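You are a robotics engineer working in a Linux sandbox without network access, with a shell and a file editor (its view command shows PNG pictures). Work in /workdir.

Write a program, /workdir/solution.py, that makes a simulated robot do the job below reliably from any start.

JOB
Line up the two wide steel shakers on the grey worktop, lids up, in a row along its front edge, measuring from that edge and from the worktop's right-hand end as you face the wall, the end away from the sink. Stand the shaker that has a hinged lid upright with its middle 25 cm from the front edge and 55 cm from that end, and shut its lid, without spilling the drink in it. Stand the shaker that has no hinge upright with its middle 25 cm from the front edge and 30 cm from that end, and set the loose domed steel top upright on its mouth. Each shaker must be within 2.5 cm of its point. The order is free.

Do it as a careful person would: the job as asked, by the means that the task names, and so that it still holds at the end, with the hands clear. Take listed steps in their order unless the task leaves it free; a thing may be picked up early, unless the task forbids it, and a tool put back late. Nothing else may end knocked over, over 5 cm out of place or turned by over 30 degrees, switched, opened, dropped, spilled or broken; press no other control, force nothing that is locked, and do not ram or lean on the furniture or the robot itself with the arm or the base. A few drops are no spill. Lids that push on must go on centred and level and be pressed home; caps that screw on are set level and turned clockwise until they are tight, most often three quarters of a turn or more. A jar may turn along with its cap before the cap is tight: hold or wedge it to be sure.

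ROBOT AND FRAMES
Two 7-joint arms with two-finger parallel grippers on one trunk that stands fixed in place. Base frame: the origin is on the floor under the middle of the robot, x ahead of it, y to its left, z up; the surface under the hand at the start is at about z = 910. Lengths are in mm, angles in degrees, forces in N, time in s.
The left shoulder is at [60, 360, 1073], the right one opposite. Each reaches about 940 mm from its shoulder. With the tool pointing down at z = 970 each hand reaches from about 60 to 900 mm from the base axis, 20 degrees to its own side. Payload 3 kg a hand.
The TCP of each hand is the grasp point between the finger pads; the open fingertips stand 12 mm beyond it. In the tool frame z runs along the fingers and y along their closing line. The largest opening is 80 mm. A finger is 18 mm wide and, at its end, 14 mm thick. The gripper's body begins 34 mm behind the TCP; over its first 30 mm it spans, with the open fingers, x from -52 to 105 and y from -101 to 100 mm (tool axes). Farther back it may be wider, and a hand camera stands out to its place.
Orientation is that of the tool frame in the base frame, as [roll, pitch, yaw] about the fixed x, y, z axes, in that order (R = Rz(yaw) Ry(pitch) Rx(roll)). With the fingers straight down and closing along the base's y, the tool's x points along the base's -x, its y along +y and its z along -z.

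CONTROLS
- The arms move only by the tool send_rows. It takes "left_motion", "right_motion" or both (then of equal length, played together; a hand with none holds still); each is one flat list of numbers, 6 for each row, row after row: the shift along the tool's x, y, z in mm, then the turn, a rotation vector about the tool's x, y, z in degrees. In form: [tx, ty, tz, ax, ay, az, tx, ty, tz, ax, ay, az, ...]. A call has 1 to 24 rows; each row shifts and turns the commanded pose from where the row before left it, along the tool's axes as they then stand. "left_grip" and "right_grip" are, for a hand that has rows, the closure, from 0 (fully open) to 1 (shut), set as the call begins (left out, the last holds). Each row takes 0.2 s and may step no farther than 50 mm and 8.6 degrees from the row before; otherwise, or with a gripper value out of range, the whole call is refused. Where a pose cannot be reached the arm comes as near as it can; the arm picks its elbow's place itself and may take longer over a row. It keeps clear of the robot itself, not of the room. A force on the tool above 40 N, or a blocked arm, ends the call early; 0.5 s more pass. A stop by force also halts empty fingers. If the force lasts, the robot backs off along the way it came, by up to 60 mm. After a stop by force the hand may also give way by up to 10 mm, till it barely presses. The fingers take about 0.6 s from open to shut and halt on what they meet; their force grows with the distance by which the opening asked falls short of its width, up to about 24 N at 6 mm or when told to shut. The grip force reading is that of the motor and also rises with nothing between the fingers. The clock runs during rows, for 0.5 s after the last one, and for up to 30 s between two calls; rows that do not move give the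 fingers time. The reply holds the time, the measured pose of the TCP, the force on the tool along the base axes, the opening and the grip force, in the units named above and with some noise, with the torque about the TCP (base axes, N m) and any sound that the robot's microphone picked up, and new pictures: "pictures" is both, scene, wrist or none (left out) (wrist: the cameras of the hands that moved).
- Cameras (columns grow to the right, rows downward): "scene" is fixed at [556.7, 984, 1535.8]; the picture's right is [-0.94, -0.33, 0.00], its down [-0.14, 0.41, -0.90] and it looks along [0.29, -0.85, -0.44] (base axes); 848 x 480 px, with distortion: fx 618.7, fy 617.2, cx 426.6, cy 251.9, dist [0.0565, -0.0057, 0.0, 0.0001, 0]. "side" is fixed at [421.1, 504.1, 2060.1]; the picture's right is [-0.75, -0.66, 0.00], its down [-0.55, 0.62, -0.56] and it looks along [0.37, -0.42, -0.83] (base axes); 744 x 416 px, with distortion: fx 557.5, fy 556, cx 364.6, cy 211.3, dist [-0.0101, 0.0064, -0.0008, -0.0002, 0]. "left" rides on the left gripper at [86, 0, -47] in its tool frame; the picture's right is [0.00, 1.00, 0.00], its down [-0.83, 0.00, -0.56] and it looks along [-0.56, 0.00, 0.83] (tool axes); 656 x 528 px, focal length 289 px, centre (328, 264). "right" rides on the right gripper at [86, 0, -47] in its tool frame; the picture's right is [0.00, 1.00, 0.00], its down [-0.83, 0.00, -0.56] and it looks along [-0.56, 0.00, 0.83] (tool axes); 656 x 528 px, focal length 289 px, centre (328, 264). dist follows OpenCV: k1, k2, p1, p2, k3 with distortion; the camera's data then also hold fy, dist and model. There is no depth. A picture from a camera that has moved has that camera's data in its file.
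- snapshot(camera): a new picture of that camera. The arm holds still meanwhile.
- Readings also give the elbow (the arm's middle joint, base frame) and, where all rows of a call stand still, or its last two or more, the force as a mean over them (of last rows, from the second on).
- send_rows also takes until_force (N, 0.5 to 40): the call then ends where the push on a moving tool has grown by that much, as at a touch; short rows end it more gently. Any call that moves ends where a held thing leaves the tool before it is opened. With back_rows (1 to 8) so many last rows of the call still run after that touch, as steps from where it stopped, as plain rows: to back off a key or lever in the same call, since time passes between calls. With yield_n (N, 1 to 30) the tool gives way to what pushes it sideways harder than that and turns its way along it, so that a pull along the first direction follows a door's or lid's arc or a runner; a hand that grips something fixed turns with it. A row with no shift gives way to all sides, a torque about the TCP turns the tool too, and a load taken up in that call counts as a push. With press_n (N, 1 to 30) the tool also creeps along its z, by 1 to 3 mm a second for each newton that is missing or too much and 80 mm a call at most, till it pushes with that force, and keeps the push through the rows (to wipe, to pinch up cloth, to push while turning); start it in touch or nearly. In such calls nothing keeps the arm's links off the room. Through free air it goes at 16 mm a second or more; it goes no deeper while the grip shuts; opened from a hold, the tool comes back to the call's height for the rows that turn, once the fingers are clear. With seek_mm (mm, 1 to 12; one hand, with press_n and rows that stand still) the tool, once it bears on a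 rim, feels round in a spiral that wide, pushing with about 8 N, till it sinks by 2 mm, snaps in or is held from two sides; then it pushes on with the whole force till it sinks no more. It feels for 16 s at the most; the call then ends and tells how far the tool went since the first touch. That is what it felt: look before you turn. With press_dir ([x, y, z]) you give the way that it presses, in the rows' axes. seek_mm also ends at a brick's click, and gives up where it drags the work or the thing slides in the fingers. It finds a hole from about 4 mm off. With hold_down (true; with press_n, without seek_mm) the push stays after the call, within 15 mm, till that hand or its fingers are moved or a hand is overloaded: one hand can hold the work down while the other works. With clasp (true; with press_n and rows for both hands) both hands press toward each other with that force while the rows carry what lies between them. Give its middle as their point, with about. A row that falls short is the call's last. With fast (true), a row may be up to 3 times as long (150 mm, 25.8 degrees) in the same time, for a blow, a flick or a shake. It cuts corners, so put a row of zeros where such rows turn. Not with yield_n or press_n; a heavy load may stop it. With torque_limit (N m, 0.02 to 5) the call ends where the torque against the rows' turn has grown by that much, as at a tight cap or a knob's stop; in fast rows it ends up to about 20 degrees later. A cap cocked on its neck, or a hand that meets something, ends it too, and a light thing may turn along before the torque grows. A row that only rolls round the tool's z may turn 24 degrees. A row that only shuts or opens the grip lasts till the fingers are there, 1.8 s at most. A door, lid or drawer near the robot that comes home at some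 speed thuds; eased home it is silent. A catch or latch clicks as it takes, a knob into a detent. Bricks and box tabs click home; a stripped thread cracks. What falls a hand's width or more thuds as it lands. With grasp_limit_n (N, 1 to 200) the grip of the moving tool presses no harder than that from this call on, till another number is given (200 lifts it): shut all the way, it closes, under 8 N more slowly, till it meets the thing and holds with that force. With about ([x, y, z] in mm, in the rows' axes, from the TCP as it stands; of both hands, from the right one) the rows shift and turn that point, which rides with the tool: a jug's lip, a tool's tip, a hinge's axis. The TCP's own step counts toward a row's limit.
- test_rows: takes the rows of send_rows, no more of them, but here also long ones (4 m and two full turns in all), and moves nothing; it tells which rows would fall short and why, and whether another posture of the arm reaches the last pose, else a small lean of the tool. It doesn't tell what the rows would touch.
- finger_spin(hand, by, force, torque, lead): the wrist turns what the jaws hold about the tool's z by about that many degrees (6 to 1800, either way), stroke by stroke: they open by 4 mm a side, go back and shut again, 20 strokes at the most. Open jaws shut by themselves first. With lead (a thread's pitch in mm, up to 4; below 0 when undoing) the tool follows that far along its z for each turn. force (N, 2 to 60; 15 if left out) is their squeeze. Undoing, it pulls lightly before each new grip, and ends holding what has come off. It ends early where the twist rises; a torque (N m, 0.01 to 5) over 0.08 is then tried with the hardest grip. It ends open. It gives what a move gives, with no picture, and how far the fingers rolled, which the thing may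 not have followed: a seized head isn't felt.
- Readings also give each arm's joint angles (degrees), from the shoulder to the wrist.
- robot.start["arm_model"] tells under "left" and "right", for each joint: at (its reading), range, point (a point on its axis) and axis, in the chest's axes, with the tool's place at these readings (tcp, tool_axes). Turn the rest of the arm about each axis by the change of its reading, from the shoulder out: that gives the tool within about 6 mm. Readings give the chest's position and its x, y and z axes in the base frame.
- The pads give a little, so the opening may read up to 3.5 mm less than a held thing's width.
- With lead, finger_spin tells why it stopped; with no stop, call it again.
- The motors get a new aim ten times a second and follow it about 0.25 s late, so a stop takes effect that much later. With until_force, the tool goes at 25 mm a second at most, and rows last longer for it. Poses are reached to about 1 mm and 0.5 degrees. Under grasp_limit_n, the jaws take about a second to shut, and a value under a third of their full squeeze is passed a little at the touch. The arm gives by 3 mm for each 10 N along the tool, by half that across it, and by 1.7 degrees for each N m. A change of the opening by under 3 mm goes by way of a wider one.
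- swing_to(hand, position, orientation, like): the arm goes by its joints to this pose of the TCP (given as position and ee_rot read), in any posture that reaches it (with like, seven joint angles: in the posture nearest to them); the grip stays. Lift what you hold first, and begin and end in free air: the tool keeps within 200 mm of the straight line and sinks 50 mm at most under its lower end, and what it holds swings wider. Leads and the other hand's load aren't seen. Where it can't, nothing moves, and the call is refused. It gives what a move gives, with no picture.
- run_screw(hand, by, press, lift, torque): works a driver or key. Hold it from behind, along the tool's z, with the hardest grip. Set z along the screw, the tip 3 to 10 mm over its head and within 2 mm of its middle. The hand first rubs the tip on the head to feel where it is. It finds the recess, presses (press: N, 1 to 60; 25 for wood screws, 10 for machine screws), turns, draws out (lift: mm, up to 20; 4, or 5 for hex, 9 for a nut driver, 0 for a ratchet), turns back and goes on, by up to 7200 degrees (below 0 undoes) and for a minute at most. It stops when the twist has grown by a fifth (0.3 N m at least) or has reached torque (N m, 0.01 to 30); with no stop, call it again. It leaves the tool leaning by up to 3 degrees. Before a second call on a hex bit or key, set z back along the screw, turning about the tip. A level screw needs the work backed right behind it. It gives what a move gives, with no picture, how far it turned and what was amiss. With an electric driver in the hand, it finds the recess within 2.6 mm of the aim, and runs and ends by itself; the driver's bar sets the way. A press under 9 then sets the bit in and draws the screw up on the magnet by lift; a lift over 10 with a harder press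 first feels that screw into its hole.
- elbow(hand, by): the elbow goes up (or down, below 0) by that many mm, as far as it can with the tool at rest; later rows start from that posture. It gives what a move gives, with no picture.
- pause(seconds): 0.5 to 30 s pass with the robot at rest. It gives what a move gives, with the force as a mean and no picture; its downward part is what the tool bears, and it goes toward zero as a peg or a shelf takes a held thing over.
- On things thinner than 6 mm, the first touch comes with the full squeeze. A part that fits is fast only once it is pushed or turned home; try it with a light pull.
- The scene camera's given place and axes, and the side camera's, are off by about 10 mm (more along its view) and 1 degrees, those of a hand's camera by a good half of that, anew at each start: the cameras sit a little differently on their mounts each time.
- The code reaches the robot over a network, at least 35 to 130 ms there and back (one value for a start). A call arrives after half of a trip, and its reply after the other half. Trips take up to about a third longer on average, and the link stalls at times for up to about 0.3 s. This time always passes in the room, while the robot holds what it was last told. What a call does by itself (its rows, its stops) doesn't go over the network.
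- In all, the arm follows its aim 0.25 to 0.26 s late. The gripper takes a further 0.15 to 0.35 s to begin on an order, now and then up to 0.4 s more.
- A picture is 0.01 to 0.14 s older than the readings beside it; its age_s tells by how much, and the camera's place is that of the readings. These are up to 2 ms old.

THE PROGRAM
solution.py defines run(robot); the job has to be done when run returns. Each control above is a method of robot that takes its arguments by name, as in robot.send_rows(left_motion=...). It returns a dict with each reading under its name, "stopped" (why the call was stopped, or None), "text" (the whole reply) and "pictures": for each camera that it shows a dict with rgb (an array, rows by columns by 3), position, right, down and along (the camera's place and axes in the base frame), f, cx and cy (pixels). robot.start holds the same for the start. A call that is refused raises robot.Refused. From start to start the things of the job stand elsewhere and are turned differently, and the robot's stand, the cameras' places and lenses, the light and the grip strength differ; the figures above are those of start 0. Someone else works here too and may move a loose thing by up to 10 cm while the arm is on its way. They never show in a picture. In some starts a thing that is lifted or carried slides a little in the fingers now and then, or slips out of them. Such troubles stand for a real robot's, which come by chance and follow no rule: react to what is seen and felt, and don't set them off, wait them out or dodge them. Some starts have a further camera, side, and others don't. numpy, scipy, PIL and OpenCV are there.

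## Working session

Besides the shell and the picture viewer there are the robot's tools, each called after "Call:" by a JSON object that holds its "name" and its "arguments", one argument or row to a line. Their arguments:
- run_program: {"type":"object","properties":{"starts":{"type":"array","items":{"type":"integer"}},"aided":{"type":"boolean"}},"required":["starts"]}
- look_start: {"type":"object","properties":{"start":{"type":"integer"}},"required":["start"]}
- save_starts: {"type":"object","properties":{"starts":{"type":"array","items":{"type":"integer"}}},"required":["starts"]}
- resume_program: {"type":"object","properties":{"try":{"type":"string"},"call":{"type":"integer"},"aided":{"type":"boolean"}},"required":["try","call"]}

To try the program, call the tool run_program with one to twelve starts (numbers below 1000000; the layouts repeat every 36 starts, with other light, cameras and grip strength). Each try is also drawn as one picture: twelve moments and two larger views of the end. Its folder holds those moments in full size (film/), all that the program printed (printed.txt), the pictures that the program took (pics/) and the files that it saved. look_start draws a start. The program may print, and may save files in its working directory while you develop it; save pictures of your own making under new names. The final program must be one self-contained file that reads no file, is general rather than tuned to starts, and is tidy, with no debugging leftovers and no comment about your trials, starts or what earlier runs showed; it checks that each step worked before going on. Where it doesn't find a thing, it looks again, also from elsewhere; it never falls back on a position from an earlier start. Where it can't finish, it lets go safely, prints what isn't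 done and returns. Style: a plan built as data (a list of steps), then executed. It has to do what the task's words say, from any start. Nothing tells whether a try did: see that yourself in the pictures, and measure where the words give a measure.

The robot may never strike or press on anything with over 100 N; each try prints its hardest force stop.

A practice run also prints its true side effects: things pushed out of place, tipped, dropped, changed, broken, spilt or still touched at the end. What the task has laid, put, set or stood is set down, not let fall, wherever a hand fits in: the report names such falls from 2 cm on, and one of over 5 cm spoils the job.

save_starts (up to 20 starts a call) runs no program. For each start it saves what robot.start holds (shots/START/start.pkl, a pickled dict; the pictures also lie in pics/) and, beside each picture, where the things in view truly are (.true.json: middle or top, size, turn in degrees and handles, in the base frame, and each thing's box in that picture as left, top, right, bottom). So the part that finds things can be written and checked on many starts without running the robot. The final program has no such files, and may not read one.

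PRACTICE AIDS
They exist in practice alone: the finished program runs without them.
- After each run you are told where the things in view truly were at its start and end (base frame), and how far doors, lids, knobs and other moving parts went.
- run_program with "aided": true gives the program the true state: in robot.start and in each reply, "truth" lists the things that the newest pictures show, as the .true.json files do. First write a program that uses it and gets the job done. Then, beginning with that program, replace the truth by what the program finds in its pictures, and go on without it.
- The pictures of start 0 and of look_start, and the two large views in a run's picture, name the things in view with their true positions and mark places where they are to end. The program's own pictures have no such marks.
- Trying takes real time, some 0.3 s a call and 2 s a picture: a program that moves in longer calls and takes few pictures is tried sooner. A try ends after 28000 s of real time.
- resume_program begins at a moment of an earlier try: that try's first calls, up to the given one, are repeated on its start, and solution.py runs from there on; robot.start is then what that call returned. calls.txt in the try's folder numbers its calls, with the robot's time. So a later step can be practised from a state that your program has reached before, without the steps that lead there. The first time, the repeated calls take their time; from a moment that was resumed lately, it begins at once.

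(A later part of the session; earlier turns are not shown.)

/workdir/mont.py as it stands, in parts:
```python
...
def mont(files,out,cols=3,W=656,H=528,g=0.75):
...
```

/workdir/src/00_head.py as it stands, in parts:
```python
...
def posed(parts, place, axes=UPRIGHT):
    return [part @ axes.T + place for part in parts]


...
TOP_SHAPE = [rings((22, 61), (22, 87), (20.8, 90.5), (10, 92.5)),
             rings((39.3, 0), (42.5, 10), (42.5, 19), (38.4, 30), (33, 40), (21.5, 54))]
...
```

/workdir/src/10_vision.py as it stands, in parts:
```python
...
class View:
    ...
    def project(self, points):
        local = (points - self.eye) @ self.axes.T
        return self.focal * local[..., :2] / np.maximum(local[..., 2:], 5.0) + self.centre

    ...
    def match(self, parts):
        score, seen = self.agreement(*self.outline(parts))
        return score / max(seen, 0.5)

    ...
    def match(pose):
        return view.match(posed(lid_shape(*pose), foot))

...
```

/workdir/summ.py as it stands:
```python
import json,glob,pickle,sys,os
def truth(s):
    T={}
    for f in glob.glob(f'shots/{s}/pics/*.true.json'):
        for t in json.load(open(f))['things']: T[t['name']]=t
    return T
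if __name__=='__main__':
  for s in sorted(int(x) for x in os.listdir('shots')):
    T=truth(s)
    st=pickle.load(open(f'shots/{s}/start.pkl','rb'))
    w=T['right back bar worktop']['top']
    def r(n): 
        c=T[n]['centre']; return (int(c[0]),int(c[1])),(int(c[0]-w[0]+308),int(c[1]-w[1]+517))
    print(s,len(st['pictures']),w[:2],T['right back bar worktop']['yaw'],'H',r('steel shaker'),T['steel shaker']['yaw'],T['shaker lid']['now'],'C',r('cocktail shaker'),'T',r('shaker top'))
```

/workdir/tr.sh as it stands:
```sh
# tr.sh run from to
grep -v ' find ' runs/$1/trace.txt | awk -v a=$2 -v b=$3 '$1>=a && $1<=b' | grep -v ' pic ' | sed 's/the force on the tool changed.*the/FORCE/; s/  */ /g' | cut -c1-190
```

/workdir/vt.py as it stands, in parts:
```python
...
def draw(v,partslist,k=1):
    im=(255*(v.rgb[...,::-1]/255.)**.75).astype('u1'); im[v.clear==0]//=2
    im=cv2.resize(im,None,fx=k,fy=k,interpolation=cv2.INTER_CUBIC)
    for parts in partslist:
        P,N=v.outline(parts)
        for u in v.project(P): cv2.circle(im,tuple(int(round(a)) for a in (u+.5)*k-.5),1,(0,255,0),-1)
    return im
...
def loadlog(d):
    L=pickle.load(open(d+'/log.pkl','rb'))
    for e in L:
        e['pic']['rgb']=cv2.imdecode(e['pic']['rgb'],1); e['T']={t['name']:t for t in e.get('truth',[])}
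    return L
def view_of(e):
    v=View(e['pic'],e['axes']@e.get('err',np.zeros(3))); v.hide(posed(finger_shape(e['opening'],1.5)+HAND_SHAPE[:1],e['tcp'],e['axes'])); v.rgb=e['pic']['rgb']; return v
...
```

```bash
cd /workdir; grep -E 'find|follow' runs/012_start5/trace.txt | awk '$1>150' | head -40 | cut -c1-200;  sh tr.sh 012_start5 150 260
```

```text
 154.4 find reach 4 q 0.76 [ 736.3 -166.5 1058.9] slant 0.1
 154.4 find reach 14 q 0.77 [ 735.4 -166.5 1060.4] slant 1.6
 154.4 find reach 15 q 0.79 [ 828.8 -149.5  910. ] slant 0.0
 154.4 follow True plain shaker [ 828.8 -149.5  910. ] slant 0.0 ERR [ 0.8 -0.5  0. ] true tilt 0
 167.0 find reach 20 q 0.44 [ 829.8 -150.5  910. ] slant 0.0
 167.0 find reach 10 q 0.67 [ 830.1 -148.7 1043.3] slant 8.3
 167.0 follow True domed top [ 830.1 -148.7 1043.3] slant 8.3 ERR [-3.7 -2.9  1. ] true tilt 0
 173.0 find reach 8 q 0.22 [ 822.1 -156.7  910. ] slant 0.0
 173.0 find reach 10 q 0.74 [ 829.2 -149.3 1042.9] slant 0.6
 173.0 follow True domed top [ 829.2 -149.3 1042.9] slant 0.6 ERR [1.3 0.2 1.2] true tilt 0
 182.3 find reach 4 q 0.68 [ 738.4 -168.5 1058.5] slant 0.2
 182.3 find reach 14 q 0.68 [ 737.7 -169.  1060.5] slant 1.9
 182.3 find reach 15 q 0.83 [ 829.3 -149.2  910. ] slant 0.0
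 182.3 follow True plain shaker [ 829.3 -149.2  910. ] slant 0.0 ERR [ 1.3 -0.2  0. ] true tilt 0
 192.1 find reach 4 q 0.68 [ 738.1 -163.5 1058.2] slant 0.1
 192.1 find reach 14 q 0.69 [ 737.9 -163.6 1058.6] slant 0.4
 192.1 find reach 15 q 0.84 [ 829.4 -149.5  910. ] slant 0.0
 192.1 follow True plain shaker [ 829.4 -149.5  910. ] slant 0.0 ERR [ 1.4 -0.5  0. ] true tilt 0
 201.3 find reach 4 q 0.70 [ 738.  -166.5 1059.5] slant 0.1
 201.3 find reach 14 q 0.70 [ 737.8 -166.6 1059.9] slant 0.5
 201.3 find reach 15 q 0.83 [ 829.2 -149.6  910. ] slant 0.0
 201.3 follow True plain shaker [ 829.2 -149.6  910. ] slant 0.0 ERR [ 1.2 -0.6  0. ] true tilt 0
 212.7 find reach 20 q 0.43 [ 830.6 -172.6  910. ] slant 0.0
 212.7 find reach 10 q 0.66 [ 830.6 -148.9 1043.5] slant 7.9
 212.7 follow True domed top [ 830.6 -148.9 1043.5] slant 7.9 ERR [-3.9 -2.9  1.3] true tilt 0
 218.0 find reach 8 q 0.21 [ 821.  -151.6  910. ] slant 0.0
 218.0 find reach 10 q 0.71 [ 829.4 -149.3 1043.3] slant 0.6
 218.0 follow True domed top [ 829.4 -149.3 1043.3] slant 0.6 ERR [0.6 0.1 1.5] true tilt 0
 227.0 find reach 4 q 0.69 [ 740.  -165.9 1058. ] slant 0.2
 227.0 find reach 14 q 0.72 [ 739.6 -165.9 1057.3] slant 1.1
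 227.0 find reach 15 q 0.81 [ 829.4 -149.6  910. ] slant 0.0
 227.0 follow True plain shaker [ 829.4 -149.6  910. ] slant 0.0 ERR [ 1.4 -0.6  0. ] true tilt 0
 238.4 find reach 20 q 0.41 [ 828.4 -154.3  910. ] slant 0.0
 238.4 find reach 10 q 0.70 [ 829.7 -150.6 1043.3] slant 6.1
 238.4 follow True domed top [ 829.7 -150.6 1043.3] slant 6.1 ERR [-3.1 -2.   1.3] true tilt 0
 243.8 find reach 8 q 0.18 [ 821.4 -156.2  910. ] slant 0.0
 243.8 find reach 10 q 0.71 [ 829.1 -150.7 1043.5] slant 0.8
 243.8 follow True domed top [ 829.1 -150.7 1043.5] slant 0.8 ERR [ 1.6 -0.3  1.7] true tilt 0
 252.9 find reach 4 q 0.69 [ 739.9 -168.4 1059. ] slant 0.3
 252.9 find reach 14 q 0.71 [ 738.9 -168.4 1060.7] slant 0.9
 151.4 move r 11 [802.1, -281.8, 1132.1] [-180. -34. 10.] F [-0.3, 0.9, -0.4] T [0.01, 0.05, 0.0] w 46.1 
 154.4 move r 12 [731.4, -166.6, 1130.4] [-180. -34. 10.] F [-0.4, -0.5, -1.6] T [0.0, 0.02, 0.0] w 46.1 
 154.4 follow True plain shaker [ 828.8 -149.5 910. ] slant 0.0 ERR [ 0.8 -0.5 0. ] true tilt 0
 154.4 see_top_and_mouth True domed top [ 736.3 -166.5 1058.9] slant 0.1 ERR [ 1.3 -0.5 0.2] true tilt 0
 159.4 move r 9 [824.5, -148.7, 1127.6] [180. -34. 10.] F [0.3, -0.4, -0.6] T [-0.02, 0.0, 0.02] w 46.1 
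 161.9 move r 12 [824.5, -149.5, 1113.5] [-180. -34. 10.] F [0.7, 0.3, 0.1] T [-0.01, -0.04, 0.04] w 46.1 stopped in row 10 (right hand): FORCE 
 164.1 set_opening r 5 [824.5, -149.5, 1113.5] [-180. -34. 10.] F [-0.2, 1.0, -0.4] T [0.01, -0.01, -0.01] w 80.1 
 165.8 move r 6 [822.8, -148.4, 1220.0] [-180. -34. 10.] F [-0.3, 0.1, 0.9] T [-0.01, -0.01, 0.02] w 80.1 
 167.0 move r 3 [784.3, -150.9, 1220.7] [180. -34. 0.] F [0.5, 0.4, 0.1] T [0.0, 0.0, 0.01] w 80.1 
 167.0 follow True domed top [ 830.1 -148.7 1043.3] slant 8.3 ERR [-3.7 -2.9 1. ] true tilt 0
 167.0 choose_grip head 10 tilt 34 off [-9.5 -5.1 74.2]
 169.9 move r 3 [821.8, -154.0, 1218.2] [-180. -34. 10.] F [-0.3, -1.0, 0.0] T [0.02, 0.01, 0.02] w 80.1 
 173.0 move r 4 [820.1, -153.6, 1158.9] [180. -34. 10.] F [0.6, 0.3, -0.7] T [-0.02, -0.01, -0.01] w 80.1 
 173.0 follow True domed top [ 829.2 -149.3 1042.9] slant 0.6 ERR [1.3 0.2 1.2] true tilt 0
 176.5 move r 6 [821.1, -154.1, 1117.8] [-180. -34. 10.] F [-0.1, 0.0, -1.1] T [-0.01, -0.02, 0.03] w 80.1 
 178.6 set_opening r 5 [821.1, -154.3, 1118.1] [-180. -34. 10.] F [-0.1, 1.0, -0.2] T [-0.05, -0.01, -0.02] w 46.1 
 179.8 move r 3 [820.6, -154.8, 1134.1] [-180. -34. 10.] F [-0.1, 0.1, -1.7] T [-0.05, 0.0, 0.01] w 46.1 
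 182.3 move r 9 [729.9, -171.6, 1133.6] [-179. -34. 9.] F [-0.4, -0.5, -0.2] T [-0.02, 0.03, -0.03] w 46.1 
 182.3 follow True plain shaker [ 829.3 -149.2 910. ] slant 0.0 ERR [ 1.3 -0.2 0. ] true tilt 0
 182.3 see_top_and_mouth True domed top [ 738.4 -168.5 1058.5] slant 0.2 ERR [0.5 0.4 0.8] true tilt 2
 186.7 move r 9 [822.5, -151.2, 1132.0] [-179. -34. 9.] F [-0.4, -0.2, -1.6] T [0.01, 0.01, 0.0] w 46.1 
 188.3 move r 12 [820.9, -150.8, 1126.7] [-179. -35. 9.] F [-0.1, -0.2, -0.4] T [0.02, -0.07, 0.03] w 46.1 stopped in row 5 (right hand): FORCE 
 189.7 move r 4 [822.1, -151.6, 1136.9] [-179. -34. 9.] F [-1.1, 0.2, -0.9] T [-0.04, -0.04, -0.03] w 46.1 
 192.1 move r 9 [729.5, -166.2, 1133.3] [-179. -34. 9.] F [0.6, 0.1, -0.8] T [0.0, 0.0, 0.0] w 46.1 
 192.1 follow True plain shaker [ 829.4 -149.5 910. ] slant 0.0 ERR [ 1.4 -0.5 0. ] true tilt 0
 192.1 see_top_and_mouth True domed top [ 738.1 -163.5 1058.2] slant 0.1 ERR [0.1 0.4 0.5] true tilt 2
 196.3 move r 9 [822.0, -153.7, 1130.8] [-180. -34. 10.] F [0.4, 0.7, -1.5] T [0.01, 0.02, 0.04] w 46.1 
 197.7 move r 11 [822.0, -152.6, 1128.3] [-180. -34. 10.] F [-0.5, 0.1, 0.7] T [-0.02, -0.05, -0.01] w 46.1 stopped in row 5 (right hand): FORCE 
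 198.9 move r 3 [821.5, -152.3, 1136.6] [-179. -34. 9.] F [-0.2, -0.1, -1.2] T [0.01, 0.05, -0.02] w 46.1 
 201.3 move r 9 [729.6, -169.1, 1134.6] [-179. -34. 9.] F [0.3, 0.2, -0.3] T [-0.02, 0.0, 0.0] w 46.1 
 201.3 follow True plain shaker [ 829.2 -149.6 910. ] slant 0.0 ERR [ 1.2 -0.6 0. ] true tilt 0
 201.3 see_top_and_mouth True domed top [ 738. -166.5 1059.5] slant 0.1 ERR [0.1 0.5 0.8] true tilt 2
 205.3 move r 9 [821.0, -150.3, 1130.8] [-179. -34. 9.] F [0.2, 0.0, -0.7] T [-0.01, 0.02, 0.0] w 46.1 
 207.6 move r 11 [821.0, -151.9, 1118.8] [-179. -34. 9.] F [-0.1, -0.3, 0.3] T [-0.03, 0.02, -0.01] w 46.1 stopped in row 9 (right hand): FORCE 
 209.8 set_opening r 5 [821.0, -152.0, 1118.8] [-179. -34. 9.] F [0.4, -0.4, 0.1] T [0.01, -0.03, 0.0] w 79.7 
 211.5 move r 6 [819.7, -153.8, 1220.9] [-179. -34. 9.] F [-0.6, 0.5, 0.8] T [0.01, 0.03, 0.03] w 79.7 
 212.7 move r 3 [784.6, -148.9, 1221.2] [180. -34. 0.] F [-0.7, 0.1, -0.1] T [-0.01, 0.01, 0.02] w 79.7 
 212.7 follow True domed top [ 830.6 -148.9 1043.5] slant 7.9 ERR [-3.9 -2.9 1.3] true tilt 0
 212.7 choose_grip head 10 tilt 34 off [-9.1 -5. 74.3]
 214.8 move r 3 [821.7, -152.9, 1220.6] [180. -34. 10.] F [0.1, 0.2, -0.4] T [0.05, 0.0, 0.0] w 79.7 
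 218.0 move r 4 [822.6, -154.4, 1158.3] [-180. -34. 10.] F [-0.2, 0.4, -0.8] T [-0.03, -0.03, 0.04] w 79.7 
 218.0 follow True domed top [ 829.4 -149.3 1043.3] slant 0.6 ERR [0.6 0.1 1.5] true tilt 0
 221.3 move r 6 [821.7, -154.2, 1117.1] [180. -34. 10.] F [0.3, -0.5, -0.4] T [0.0, -0.01, -0.01] w 79.7 
 223.4 set_opening r 5 [821.4, -153.8, 1117.4] [180. -34. 10.] F [0.1, 0.2, 1.7] T [-0.05, 0.0, 0.01] w 45.9 
 224.6 move r 3 [820.2, -154.1, 1132.6] [-180. -34. 10.] F [-0.5, 0.1, -1.1] T [-0.01, -0.02, 0.02] w 45.9 
 227.0 move r 9 [731.2, -168.1, 1132.1] [-180. -34. 10.] F [-0.4, -0.6, -1.2] T [0.01, 0.01, 0.02] w 45.9 
 227.0 follow True plain shaker [ 829.4 -149.6 910. ] slant 0.0 ERR [ 1.4 -0.6 0. ] true tilt 0
 227.0 see_top_and_mouth True domed top [ 740. -165.9 1058. ] slant 0.2 ERR [1.1 0.3 1.3] true tilt 1
 231.0 move r 9 [820.7, -152.5, 1131.2] [-179. -35. 10.] F [0.2, 0.5, -1.1] T [-0.03, 0.03, 0.02] w 45.9 
 233.4 move r 12 [820.4, -153.2, 1117.9] [-180. -35. 10.] F [0.3, 0.5, 1.0] T [-0.01, 0.01, -0.01] w 45.9 stopped in row 9 (right hand): FORCE 
 235.4 set_opening r 5 [820.4, -153.2, 1117.9] [-180. -35. 10.] F [0.1, 0.5, -0.7] T [0.0, -0.01, 0.0] w 80.0 
 237.2 move r 6 [820.2, -153.0, 1220.4] [-180. -35. 10.] F [0.3, -0.7, -0.3] T [0.03, 0.0, 0.0] w 80.0 
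 238.4 move r 3 [785.0, -150.1, 1220.5] [180. -34. -0.] F [0.0, -0.5, -0.2] T [-0.03, -0.03, 0.02] w 80.0 
 238.4 follow True domed top [ 829.7 -150.6 1043.3] slant 6.1 ERR [-3.1 -2. 1.3] true tilt 0
 238.4 choose_grip head 10 tilt 34 off [-7.7 -2.4 74.6]
 240.6 move r 3 [820.6, -153.6, 1219.8] [-180. -34. 10.] F [0.1, -1.4, -0.4] T [0.01, 0.01, 0.0] w 80.0 
 243.8 move r 4 [823.4, -151.5, 1159.1] [180. -34. 10.] F [0.2, 0.7, 0.2] T [-0.03, -0.01, -0.02] w 80.0 
 243.8 follow True domed top [ 829.1 -150.7 1043.5] slant 0.8 ERR [ 1.6 -0.3 1.7] true tilt 0
 247.2 move r 6 [821.6, -152.9, 1118.2] [-180. -34. 10.] F [-0.4, -0.3, -0.3] T [0.01, 0.01, -0.01] w 80.0 
 249.3 set_opening r 5 [821.4, -153.1, 1118.8] [-180. -34. 10.] F [0.0, 0.8, -1.0] T [-0.02, 0.01, 0.0] w 45.9 
 250.5 move r 3 [821.0, -153.7, 1133.8] [-180. -35. 9.] F [-1.0, -0.1, -1.2] T [0.0, 0.04, -0.03] w 45.9 
 252.9 move r 9 [730.7, -170.2, 1134.2] [-179. -35. 9.] F [0.2, 0.3, 0.0] T [0.01, -0.01, 0.0] w 45.9 
 252.9 follow True plain shaker [ 829.1 -149.5 910. ] slant 0.0 ERR [ 1.1 -0.5 0. ] true tilt 0
 252.9 see_top_and_mouth True domed top [ 739.9 -168.4 1059. ] slant 0.3 ERR [1.8 0.4 1.3] true tilt 1
 257.2 move r 9 [819.5, -150.4, 1131.3] [-179. -34. 9.] F [0.7, -0.1, -0.9] T [-0.02, -0.01, -0.02] w 45.9 
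 259.7 move r 12 [820.0, -151.5, 1118.8] [-180. -34. 10.] F [0.0, 0.2, 0.8] T [-0.07, 0.02, 0.01] w 45.9 stopped in row 10 (right hand): FORCE 
```

```bash
cd /workdir; cat mont.py; cat > t9.py <<'E'
from vt import *
from mont import mont
ims=[]
for run,t in (('012_start1',197.9),('012_start5',167.0),('012_start1',203.5)):
    L=loadlog('runs/'+run)
    e=min(L,key=lambda e:abs(e['t']-t)); v=view_of(e); T=e['T']
    c=np.array(T['shaker top']['centre']); foot=c-[0,0,46.25]
    print(run,foot,T['cocktail shaker']['centre'],v.match(posed(TOP_SHAPE,foot)))
    im=draw(v,[posed(TOP_SHAPE,foot)],3); u=v.project(c[None])[0]*3
    x,y=int(u[0]),int(u[1]); ims.append(im[max(y-300,0):y+300,max(x-300,0):x+300])
mont(ims,'pics/z.png',3,600,600,1)
E
python3 t9.py
```

```text
import sys,cv2,numpy as np,glob
def mont(files,out,cols=3,W=656,H=528,g=0.75):
    ims=[]
    for f in files:
        im=cv2.imread(f) if isinstance(f,str) else f
        k=min(W/im.shape[1],H/im.shape[0]); im=cv2.resize(im,None,fx=k,fy=k,interpolation=cv2.INTER_AREA if k<1 else cv2.INTER_CUBIC)
        im=(255*(im/255.)**g).astype(np.uint8)
        c=np.zeros((H,W,3),np.uint8); c[:im.shape[0],:im.shape[1]]=im[:H,:W]
        if isinstance(f,str): cv2.putText(c,f.split('/')[-1],(3,14),0,0.45,(0,255,255),1)
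        ims.append(c)
    while len(ims)%cols: ims.append(np.zeros((H,W,3),np.uint8))
    cv2.imwrite(out,np.vstack([np.hstack(ims[i:i+cols]) for i in range(0,len(ims),cols)]))
if __name__=='__main__':
    fs=[f for f in sorted(glob.glob(sys.argv[1])) if '/000_' not in f]
    mont(fs,'/workdir/pics/z.png',*[int(a) for a in sys.argv[2:]])
012_start1 [ 780.   -197.   1041.75] [781.0, -197.0, 981.0] 0.6937433778870181
012_start5 [ 828.   -149.   1041.75] [828.0, -149.0, 981.0] 0.6562213821387255
012_start1 [ 780.   -197.   1041.75] [781.0, -197.0, 981.0] 0.6970877461858334
```

View /workdir/pics/z.png

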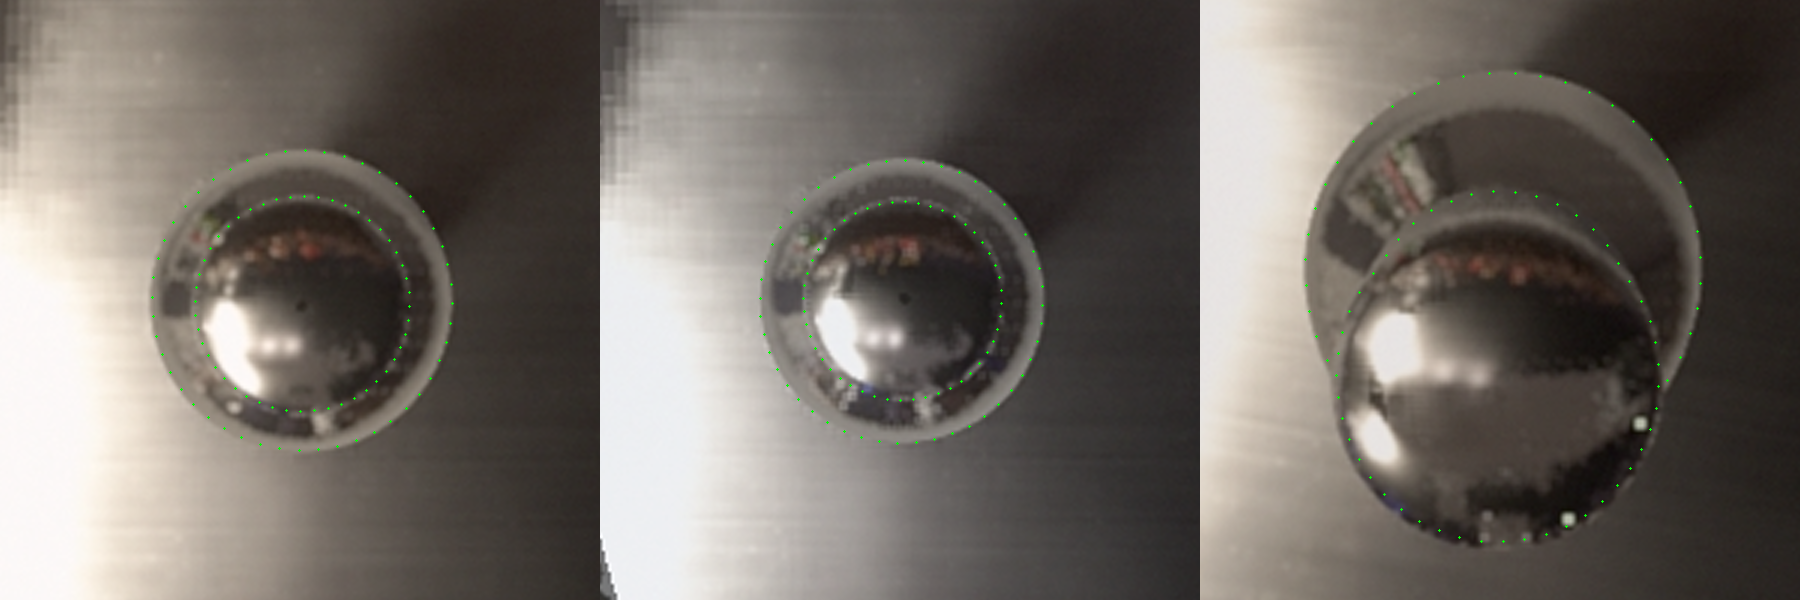

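```bash
cd /workdir; cat runs/*/calls.txt | grep -i -o 'stopped in row.*' | sed 's/row [0-9]*/row N/' | cut -c1-260 | sed 's/[0-9.]\+ N/X N/g' | sort | uniq -c | sort -rn | head -20; cat runs/*/trace.txt | grep -o 'stopped in row.*' | sed 's/row [0-9]*/row N/'| sed 's/[0-9.]\+ N/X N/g' | sort | uniq -c | sort -rn | head; head -5 runs/012_start16/calls.txt; ls runs/012_start16 runs/012_start16/film; sh tr.sh 012_start16 85 135
```

```text
     38 stopped in row N (right hand): the force on the tool changed by as much as was asked; the  
     15 stopped in row N (right hand): the force on the tool changed by as much as was asked; the 
     12 stopped in row N (left hand): the force on the tool changed by as much as was asked; the c 
      7 stopped in row N (left hand): the force on the tool changed by as much as was asked; the  ['thud']
      2 stopped in row N (left hand): the force on the tool changed by as much as was asked; the c ['thud']
      1 stopped in row N (right hand): the held thing left the tool; the commanded pose is now th 
      1 stopped in row N (left hand): the force on the tool changed by as much as was asked; the commanded pose now lies on the row's line, as far along as the tool got
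1 3.0 s send_rows
2 6.0 s send_rows
3 8.5 s send_rows
4 10.9 s send_rows
5 11.0 s snapshot
runs/012_start16:
calls.txt
film
film.png
log.pkl
pics
printed.txt
solution.py
trace.txt

runs/012_start16/film:
00_0s.png
01_19s.png
02_59s.png
03_78s.png
04_96s.png
05_123s.png
06_152s.png
07_191s.png
08_232s.png
09_279s.png
10_350s.png
11_391s.png
 85.7 move l 3 [925.8, 221.7, 1179.4] [-173. -55. 19.] F [0.7, 0.5, 0.1] T [-0.03, -0.02, 0.0] w 33.6 
 85.7 follow True hinged shaker [934.7 254.9 910. ] slant 0.0 ERR [-1.3 -1.1 -0.5] true tilt 0 lid [105. 114.] true 115.2
 88.5 move l 3 [939.1, 220.3, 1138.5] [-173. -55. 19.] F [-1.0, -1.2, 0.5] T [-0.02, 0.0, -0.01] w 33.6 
 88.5 follow True hinged shaker [935.2 255.2 910. ] slant 0.0 ERR [-0.8 -0.8 -0.5] true tilt 0 lid [105. 114.] true 115.2
 91.2 move l 3 [951.0, 216.3, 1098.6] [-174. -55. 20.] F [0.1, -1.1, 0.0] T [-0.08, 0.01, -0.03] w 33.6 
 91.2 follow True hinged shaker [935.9 255.5 910. ] slant 0.0 ERR [-0.1 -0.5 -0.5] true tilt 0 lid [105. 114.] true 115.2
 93.4 move l 5 [953.7, 219.0, 1071.9] [-173. -55. 20.] F [0.2, 0.4, 1.0] T [-0.01, 0.01, 0.0] w 33.6 
 95.6 set_opening l 5 [953.8, 219.0, 1071.7] [-174. -55. 20.] F [0.0, -0.1, 0.7] T [-0.1, 0.0, -0.04] w 5.8 
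 97.0 move l 4 [953.8, 218.4, 1081.9] [-173. -55. 20.] F [-0.7, -0.2, -3.7] T [-0.19, -0.06, 0.0] w 5.8 
 102.4 move l 24 [793.2, 69.5, 1080.8] [-173. -55. 19.] F [1.0, 0.0, 0.4] T [-0.01, 0.01, 0.01] w 2.4 
 103.2 move l 1 [793.3, 69.6, 1080.9] [-173. -55. 20.] F [-0.1, -0.2, 0.6] T [-0.06, -0.03, 0.02] w 2.4 
 104.3 move l 7 [792.9, 69.1, 1080.7] [-173. -55. 20.] F [0.4, -0.4, -0.6] T [-0.01, -0.02, 0.01] w 2.4 stopped in row 2 (left hand): FORCE c 
 106.4 set_opening l 5 [792.7, 69.1, 1080.8] [-173. -55. 20.] F [-0.5, 0.1, 0.7] T [0.01, -0.02, 0.01] w 33.6 
 108.4 move l 7 [791.5, 70.2, 1219.7] [-173. -55. 20.] F [0.1, 0.5, -1.1] T [0.0, 0.0, -0.03] w 33.6 
 110.2 move l 6 [729.9, 106.3, 1220.3] [-180. -34. 0.] F [-0.2, 1.2, 0.1] T [0.0, -0.02, 0.0] w 80.1 
 110.2 follow False hinged shaker [774.7 106.5 910. ] slant 0.0 ERR [14.7 3.5 44.5] true tilt 87 lid [105. 114.] true 114.6
 110.2 follow False hinged shaker [774.7 106.5 910. ] slant 0.0 ERR [14.7 3.5 44.5] true tilt 87 lid [105. 114.] true 114.6
 112.3 move l 5 [734.0, 87.5, 1269.2] [180. -34. 25.] F [0.3, -0.2, 0.5] T [0.01, 0.03, 0.01] w 80.1 
 112.3 follow False hinged shaker [774.7 106.5 910. ] slant 0.0 ERR [14.7 3.5 44.5] true tilt 87 lid [105. 114.] true 114.6
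 112.3 follow False hinged shaker [774.7 106.5 910. ] slant 0.0 ERR [14.7 3.5 44.5] true tilt 87 lid [105. 114.] true 114.6
 112.3 PRINT stand the hinged shaker on its point: the hinged shaker is not where it was
 114.5 move l 5 [735.7, 119.8, 1270.3] [180. -34. 0.] F [0.6, 0.6, 0.6] T [-0.01, 0.01, 0.0] w 80.1 
 116.7 move l 7 [754.0, 320.1, 1271.1] [-180. -34. -0.] F [-0.5, -0.1, 1.3] T [-0.01, -0.04, 0.01] w 80.1 
 119.0 move l 7 [560.7, 399.7, 1270.6] [-180. -34. -0.] F [0.1, -0.8, -0.2] T [0.0, 0.0, -0.01] w 80.1 
 120.3 move r 3 [635.8, -380.2, 1269.0] [-180. -34. -0.] F [0.3, 0.2, -0.5] T [0.01, -0.03, -0.01] w 79.6 
 122.8 move r 8 [693.8, -120.2, 1270.3] [-180. -34. -0.] F [1.3, 0.2, 0.1] T [-0.02, 0.03, -0.01] w 79.6 
 122.8 spot hinged shaker None corner [ 529.9 -447.4 910. ] 0.78 0.5
 127.8 move r 9 [561.5, -400.8, 1271.7] [180. -34. 0.] F [-0.5, 0.2, -0.1] T [-0.01, 0.0, -0.02] w 79.6 
 130.6 move l 11 [597.0, 14.7, 1271.3] [180. -34. -20.] F [-0.2, -0.1, 0.0] T [-0.01, -0.04, 0.0] w 80.1 
 133.0 move l 8 [777.8, 218.2, 1269.6] [-180. -34. -20.] F [0.7, -0.1, 0.0] T [-0.02, -0.03, -0.02] w 80.1 
```

```bash
cd /workdir; sh tr.sh 012_start4 30 260 | cut -c1-170
```

```text
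 39.5 move r 8 [703.5, -359.7, 1220.1] [-180. -34. 0.] F [-1.2, -0.7, -0.5] T [0.03, 0.0, -0.02] w 79.9 
 39.5 follow True domed top [ 742.4 -356.9 910. ] slant 0.0 ERR [-3.6 4.1 0.2] true tilt 0
 44.4 move r 9 [704.1, -72.6, 1219.4] [180. -34. 0.] F [-0.3, 0.9, -1.0] T [0.03, -0.02, 0.01] w 79.9 
 44.4 follow True plain shaker [745.3 -71.8 910. ] slant 0.0 ERR [-1.7 2.2 0. ] true tilt 0
 44.4 choose_grip head 12 tilt 27 off [ -6.8 38.6 126. ]
 48.8 move r 3 [738.5, -32.9, 1219.8] [176. -27. 12.] F [-0.6, 0.2, 0.4] T [0.01, 0.03, 0.01] w 34.0 
 55.4 move r 7 [737.8, -33.8, 1076.2] [175. -27. 12.] F [-0.2, 0.7, 0.2] T [0.0, -0.03, 0.05] w 34.0 
 55.4 follow True plain shaker [747.4 -74. 910. ] slant 0.0 ERR [ 0.4 -0. 0. ] true tilt 0
 58.0 move r 6 [740.7, -34.9, 1035.5] [176. -27. 12.] F [0.1, -1.1, 0.6] T [-0.02, -0.02, 0.01] w 34.0 
 60.1 set_opening r 5 [740.5, -34.8, 1036.1] [176. -27. 12.] F [-0.5, -0.3, 2.7] T [-0.12, -0.08, 0.05] w 5.2 
 61.3 move r 3 [740.7, -35.0, 1045.4] [176. -27. 12.] F [-0.7, 0.7, -1.3] T [0.02, 0.0, 0.05] w 5.1 
 64.8 move r 14 [767.1, -151.5, 1046.0] [176. -27. 12.] F [-0.3, -0.1, -0.8] T [0.04, 0.0, 0.01] w 5.1 
 66.4 move r 7 [767.2, -151.9, 1036.4] [176. -27. 12.] F [-0.1, -0.1, -2.2] T [0.1, 0.02, -0.01] w 5.1 stopped in row 5 (right hand): FORCE 
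 68.5 set_opening r 5 [767.2, -151.9, 1036.6] [176. -27. 12.] F [0.0, 0.3, 0.0] T [-0.02, -0.02, 0.02] w 33.9 
 70.9 move r 9 [767.0, -152.5, 1219.8] [175. -27. 12.] F [-0.8, -0.4, -0.7] T [-0.01, -0.03, 0.0] w 33.9 
 73.1 move r 7 [697.2, -355.5, 1218.9] [-180. -34. 0.] F [-0.1, 0.2, 0.6] T [0.02, -0.03, 0.01] w 80.2 
 73.1 follow True domed top [ 742.6 -357.2 910. ] slant 0.0 ERR [-3.4 3.8 0.2] true tilt 0
 75.2 move r 6 [729.7, -189.8, 1221.4] [-180. -34. 0.] F [0.5, -0.2, -0.5] T [0.02, 0.01, 0.01] w 80.2 
 75.2 follow True plain shaker [ 774.7 -184.6 910. ] slant 0.0 ERR [-1.3 2.4 0. ] true tilt 0
 77.8 move r 8 [559.3, -400.1, 1268.2] [-180. -34. 0.] F [-0.3, 0.3, -0.1] T [0.01, -0.02, -0.04] w 80.2 
 81.2 move l 10 [816.0, 204.7, 1220.7] [-180. -34. -0.] F [0.5, 0.2, 0.4] T [0.0, -0.02, 0.01] w 80.0 
 81.2 follow True hinged shaker [862.3 201.4 910. ] slant 0.0 ERR [ 0.3 1.4 -0.5] true tilt 0
 81.2 follow_lid True hinged shaker [862.3 201.4 910. ] slant 0.0 ERR [ 0.3 1.4 -0.5] true tilt 0 lid [ 90. 116.] true 115.2 False
 81.2 choose_grip head 22 tilt 41 off [ 17.4 -37.2 152.4]
 87.6 move l 5 [856.4, 169.6, 1219.9] [-175. -40. 22.] F [0.2, -0.5, 0.0] T [0.03, 0.02, 0.01] w 33.7 
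 90.9 move l 3 [863.8, 167.6, 1179.8] [-174. -41. 22.] F [-0.4, 0.9, 0.9] T [0.0, 0.01, 0.01] w 33.7 
 90.9 follow True hinged shaker [860.3 199.1 910. ] slant 0.0 ERR [-1.7 -0.9 -0.5] true tilt 0 lid [ 90. 116.] true 115.2
 93.6 move l 3 [871.9, 166.5, 1138.5] [-175. -41. 22.] F [-1.3, -0.9, 0.6] T [-0.03, -0.01, 0.01] w 33.7 
 93.6 follow True hinged shaker [861. 199.8 910. ] slant 0.0 ERR [-1. -0.2 -0.5] true tilt 0 lid [ 90. 116.] true 115.2
 96.3 move l 3 [879.3, 165.3, 1098.5] [-175. -41. 22.] F [0.4, -0.1, -0.3] T [-0.01, 0.01, -0.03] w 33.7 
 96.3 follow True hinged shaker [860.6 199.7 910. ] slant 0.0 ERR [-1.4 -0.3 -0.5] true tilt 0 lid [ 90. 116.] true 115.2
 98.9 move l 6 [877.7, 161.1, 1062.2] [-174. -41. 21.] F [-0.1, -0.4, 0.7] T [0.0, -0.01, 0.01] w 33.7 
 100.9 set_opening l 5 [877.7, 161.3, 1062.3] [-174. -41. 21.] F [-0.4, 0.5, 0.4] T [-0.05, -0.01, -0.01] w 4.6 
 102.3 move l 4 [878.0, 160.5, 1072.4] [-175. -41. 21.] F [0.2, 0.2, -2.8] T [-0.16, -0.05, -0.01] w 4.6 
 106.7 move l 19 [788.7, 20.5, 1071.5] [-174. -41. 21.] F [-0.6, -1.7, -4.1] T [-0.16, -0.05, 0.0] w 4.6 
 108.0 move l 7 [789.5, 20.8, 1068.7] [-174. -41. 21.] F [0.3, -0.2, -2.9] T [-0.15, -0.1, -0.01] w 4.5 stopped in row 3 (left hand): FORCE c 
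 110.0 set_opening l 5 [789.4, 21.1, 1068.7] [-174. -41. 21.] F [-0.5, -0.3, -0.5] T [0.01, -0.01, -0.02] w 34.6 
 112.3 move l 8 [781.3, 24.2, 1220.0] [-174. -41. 21.] F [0.0, 0.4, -0.2] T [-0.01, -0.01, -0.02] w 34.6 
 114.0 move l 5 [728.0, 58.6, 1220.4] [-180. -34. -0.] F [0.6, -0.2, -0.4] T [-0.04, 0.02, 0.0] w 79.4 
 114.0 follow True hinged shaker [771.8 60.3 910. ] slant 0.0 ERR [-0.2 1.3 -0.5] true tilt 0 lid [ 90. 116.] true 115.6
 114.0 follow_lid True hinged shaker [771.8 60.3 910. ] slant 0.0 ERR [-0.2 1.3 -0.5] true tilt 0 lid [ 91.5 116. ] true 115.6 False
 116.8 move l 5 [767.4, 184.5, 1221.0] [-180. -34. -19.] F [0.5, -1.0, 0.8] T [0.0, 0.05, -0.01] w 0.0 
 121.3 move l 8 [769.1, 184.0, 1128.8] [-180. -34. -19.] F [-0.4, 0.2, 0.4] T [0.0, 0.02, 0.03] w 0.0 
 121.3 follow True hinged shaker [773.5 58.7 910. ] slant 0.0 ERR [ 1.5 -0.3 -0.5] true tilt 0 lid [ 91.5 116. ] true 115.6
 126.0 move l 19 [774.4, 29.6, 1111.4] [180. -34. -18.] F [-0.3, -0.2, 0.3] T [0.0, -0.03, -0.01] w 0.0 
 128.8 move l 17 [774.0, 32.9, 1100.8] [180. -34. -18.] F [-0.1, -0.4, 1.2] T [0.01, -0.02, -0.02] w 0.0 stopped in row 10 (left hand): FORCE ['thud']
 130.8 move l 7 [774.2, 31.9, 1219.4] [180. -34. -18.] F [0.5, -0.7, 0.1] T [0.0, -0.01, -0.01] w 0.0 
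 132.2 move l 4 [727.9, 59.5, 1221.2] [179. -34. 0.] F [0.1, -0.5, -0.2] T [-0.02, 0.04, 0.0] w 79.7 
 132.2 follow True hinged shaker [772.4 61.2 910. ] slant 0.0 ERR [-0.6 1.2 -0.5] true tilt 0 lid [91.5 0. ] true -0.0
 132.2 follow_lid True hinged shaker [772.4 61.2 910. ] slant 0.0 ERR [-0.6 1.2 -0.5] true tilt 0 lid [91.5 0. ] true -0.0 True
 136.4 move l 11 [560.3, 398.3, 1270.2] [-180. -34. 0.] F [0.7, 0.0, -0.4] T [0.01, 0.02, -0.02] w 79.7 
 136.4 choose_grip head 0 tilt 34 off [ 0. 0. 75.]
 138.9 move r 6 [742.8, -356.3, 1219.9] [180. -34. 0.] F [0.4, -0.6, 1.4] T [0.0, 0.04, 0.02] w 80.2 
 147.5 move r 9 [743.1, -358.4, 1026.6] [-180. -34. 0.] F [1.1, 0.7, 0.3] T [-0.02, 0.0, 0.01] w 80.2 
 147.5 follow True domed top [ 745.7 -360.1 910. ] slant 0.0 ERR [-0.3 0.9 0.2] true tilt 0
 150.3 move r 6 [746.0, -359.5, 985.7] [-180. -34. 0.] F [0.5, 0.2, 0.3] T [-0.03, 0.01, -0.03] w 80.2 
 152.3 set_opening r 5 [746.0, -359.5, 985.9] [-180. -34. -0.] F [-0.4, -0.5, -0.5] T [0.03, 0.01, 0.03] w 46.0 
 154.9 move r 11 [744.3, -359.4, 1124.4] [-180. -34. -0.] F [0.0, -0.5, 1.2] T [-0.02, 0.04, -0.01] w 0.0 stopped in row 10 (right hand): the held thing left the tool; th
 157.3 set_opening r 5 [744.4, -359.4, 1123.9] [-180. -34. -0.] F [-0.1, -0.8, -0.2] T [-0.02, 0.01, 0.03] w 79.5 
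 159.1 move r 6 [744.4, -359.7, 1220.3] [-180. -34. -0.] F [0.6, -0.3, 0.6] T [-0.01, 0.02, -0.04] w 79.5 
 159.1 PRINT set the domed top on the plain shaker: the fingers don't hold the domed top
 160.4 move r 3 [699.4, -360.1, 1219.5] [-180. -34. -0.] F [-0.6, -0.6, 0.0] T [0.01, -0.03, -0.01] w 79.5 
 160.4 follow True domed top [ 732.9 -356. 910. ] slant 0.0 ERR [-3.1 4. 0.2] true tilt 0
 162.4 move r 6 [728.1, -184.1, 1219.6] [180. -34. 0.] F [0.3, 0.2, 0.6] T [0.01, 0.0, -0.01] w 79.5 
 162.4 follow True plain shaker [ 774.6 -185. 910. ] slant 0.0 ERR [-1.4 2. 0. ] true tilt 0
 162.4 choose_grip head 0 tilt 34 off [ 0. 0. 75.]
 165.1 move r 6 [734.6, -356.4, 1220.1] [-180. -34. 0.] F [-0.2, -0.1, -0.1] T [-0.01, -0.01, 0.01] w 79.5 
 173.7 move r 9 [731.4, -356.4, 1026.8] [-180. -34. -0.] F [-0.2, -0.1, -0.4] T [-0.03, -0.01, 0.0] w 79.5 
 173.7 follow True domed top [ 735.8 -358.8 910. ] slant 0.0 ERR [-0.2 1.2 0.2] true tilt 0
 176.5 move r 6 [736.0, -359.2, 985.2] [180. -34. 0.] F [0.2, -0.1, 0.9] T [0.01, 0.05, -0.01] w 79.5 
 178.6 set_opening r 5 [736.1, -359.3, 985.3] [180. -34. 0.] F [-0.8, 0.2, -0.6] T [0.03, -0.02, -0.01] w 45.9 
 181.4 move r 11 [737.4, -359.1, 1134.6] [180. -34. 0.] F [-0.1, 1.2, -1.0] T [0.0, 0.03, -0.04] w 45.9 
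 185.2 move r 16 [683.4, -186.4, 1133.9] [180. -34. 0.] F [-0.2, 0.8, -0.6] T [-0.01, 0.01, 0.02] w 45.9 
 185.2 follow True plain shaker [ 775.4 -185.8 910. ] slant 0.0 ERR [-0.6 1.2 0. ] true tilt 0
 185.2 see_top_and_mouth True domed top [ 683.2 -186.1 1058.6] slant 0.0 ERR [ 0.2 0.9 -0.1] true tilt 0
 190.4 move r 9 [776.1, -186.4, 1130.2] [180. -34. 0.] F [0.8, 0.9, -1.4] T [0.02, 0.0, 0.01] w 45.9 
 193.1 move r 11 [775.7, -186.0, 1117.1] [180. -34. 0.] F [-0.1, 0.1, 0.3] T [0.02, -0.01, -0.02] w 45.9 stopped in row 10 (right hand): FORCE 
 195.4 set_opening r 5 [775.7, -186.0, 1117.1] [180. -34. 0.] F [0.1, -0.9, -0.1] T [-0.02, -0.02, 0.0] w 80.0 
 197.2 move r 6 [775.3, -185.9, 1220.1] [180. -34. 0.] F [-0.9, 0.8, -0.5] T [0.02, 0.03, -0.05] w 80.0 
 198.4 move r 3 [730.1, -186.0, 1219.5] [-180. -34. -0.] F [-0.8, 0.4, 0.2] T [-0.02, -0.02, 0.01] w 80.0 
 198.4 follow True domed top [ 773.7 -184.4 1041.3] slant 0.3 ERR [-1.4 1.4 -0.5] true tilt 0
 200.0 move r 2 [728.9, -184.2, 1220.8] [-180. -34. 0.] F [0.4, -0.1, -0.6] T [0.01, 0.01, 0.03] w 80.0 
 200.0 follow True domed top [ 774.9 -183.5 1042.7] slant 8.0 ERR [-5.5 -1. 0.5] true tilt 0
 202.8 move r 8 [560.4, -398.5, 1272.0] [179. -34. 0.] F [0.2, 0.4, -0.5] T [0.0, -0.01, 0.0] w 80.0 
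 205.8 move l 11 [727.4, 60.9, 1219.8] [-180. -34. 0.] F [-0.4, 0.4, -0.1] T [0.01, -0.01, 0.02] w 79.7 
 205.8 follow True hinged shaker [772.3 61.1 910. ] slant 0.0 ERR [-0.7 1.1 -0.5] true tilt 0 lid [91.5 0. ] true -0.0
 205.8 follow_lid True hinged shaker [772.3 61.1 910. ] slant 0.0 ERR [-0.7 1.1 -0.5] true tilt 0 lid [91.5 0. ] true -0.0 True
 209.7 move l 11 [560.8, 401.2, 1269.9] [-180. -34. 0.] F [-0.3, 0.0, -0.1] T [0.02, -0.02, 0.01] w 79.7 
 209.7 choose_grip head 10 tilt 34 off [-8.7 -5.7 74.3]
 213.2 move r 9 [765.8, -189.1, 1219.6] [-180. -34. 10.] F [0.1, -0.2, -0.3] T [0.0, -0.01, 0.0] w 80.0 
 216.4 move r 4 [766.1, -189.5, 1159.4] [-180. -34. 10.] F [-0.1, 0.0, 0.1] T [0.0, 0.0, -0.03] w 80.0 
 216.4 follow True domed top [ 774.4 -185.3 1042.4] slant 0.5 ERR [-0.2 0.5 0.7] true tilt 0
 220.6 move r 6 [766.0, -191.9, 1116.1] [-180. -34. 10.] F [-0.2, 0.6, -0.4] T [0.0, 0.03, 0.02] w 80.0 
 223.0 set_opening r 5 [765.9, -191.6, 1116.3] [180. -34. 10.] F [-0.4, 0.0, -0.2] T [0.03, 0.06, 0.0] w 45.3 
 224.2 move r 3 [765.1, -190.8, 1132.6] [179. -34. 10.] F [0.4, 0.0, -1.9] T [0.01, 0.01, -0.03] w 45.3 
 226.7 move r 9 [676.1, -206.2, 1132.8] [179. -34. 10.] F [-0.4, 0.7, -1.2] T [0.02, 0.07, 0.0] w 45.3 
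 226.7 follow True plain shaker [ 775.2 -186.5 910. ] slant 0.0 ERR [-0.8 0.5 0. ] true tilt 0
 226.7 see_top_and_mouth True domed top [ 686.2 -203.8 1059. ] slant 0.1 ERR [0.3 0.2 0.2] true tilt 0
 232.3 move r 9 [764.6, -189.2, 1129.8] [180. -35. 10.] F [0.3, 0.4, -0.7] T [-0.03, 0.0, -0.01] w 45.3 
 234.9 move r 11 [765.2, -189.6, 1115.9] [180. -35. 10.] F [-0.1, 0.2, -0.4] T [-0.01, 0.01, -0.01] w 45.3 stopped in row 10 (right hand): FORCE 
 237.0 set_opening r 5 [765.2, -189.6, 1116.0] [180. -35. 10.] F [0.2, 0.5, 0.1] T [-0.01, -0.02, 0.01] w 80.2 
 238.8 move r 6 [765.4, -188.5, 1221.2] [179. -34. 10.] F [-0.1, -0.1, 1.2] T [0.02, 0.01, -0.07] w 80.2 
 240.0 move r 3 [730.9, -187.6, 1219.0] [180. -34. -0.] F [-0.3, 0.0, 1.0] T [-0.02, -0.01, -0.01] w 80.2 
 240.0 follow True domed top [ 773.2 -185.2 1041. ] slant 0.4 ERR [-2. 1.6 -0.7] true tilt 0
 241.9 move r 2 [728.0, -184.9, 1219.7] [-180. -34. 0.] F [-0.1, 0.2, 0.3] T [0.03, -0.02, -0.01] w 80.2 
 241.9 follow True domed top [ 773.4 -185.4 1041.5] slant 0.5 ERR [-1.9 1.3 -0.2] true tilt 0
 245.3 move r 8 [559.1, -398.4, 1270.5] [180. -34. 0.] F [-0.6, 0.9, 0.6] T [0.03, 0.04, -0.02] w 80.2 
 248.2 move l 11 [726.8, 60.7, 1219.2] [-180. -34. 0.] F [-0.1, -0.2, 0.5] T [0.0, 0.02, -0.03] w 79.7 
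 248.2 follow True hinged shaker [772.4 61.2 910. ] slant 0.0 ERR [-0.6 1.2 -0.5] true tilt 0 lid [91.5 0. ] true -0.0
 248.2 follow_lid True hinged shaker [772.4 61.2 910. ] slant 0.0 ERR [-0.6 1.2 -0.5] true tilt 0 lid [91.5 0. ] true -0.0 True
 252.4 move l 11 [560.2, 400.6, 1271.1] [-180. -34. 0.] F [0.7, 0.0, 0.2] T [0.01, -0.02, 0.01] w 79.7 
```

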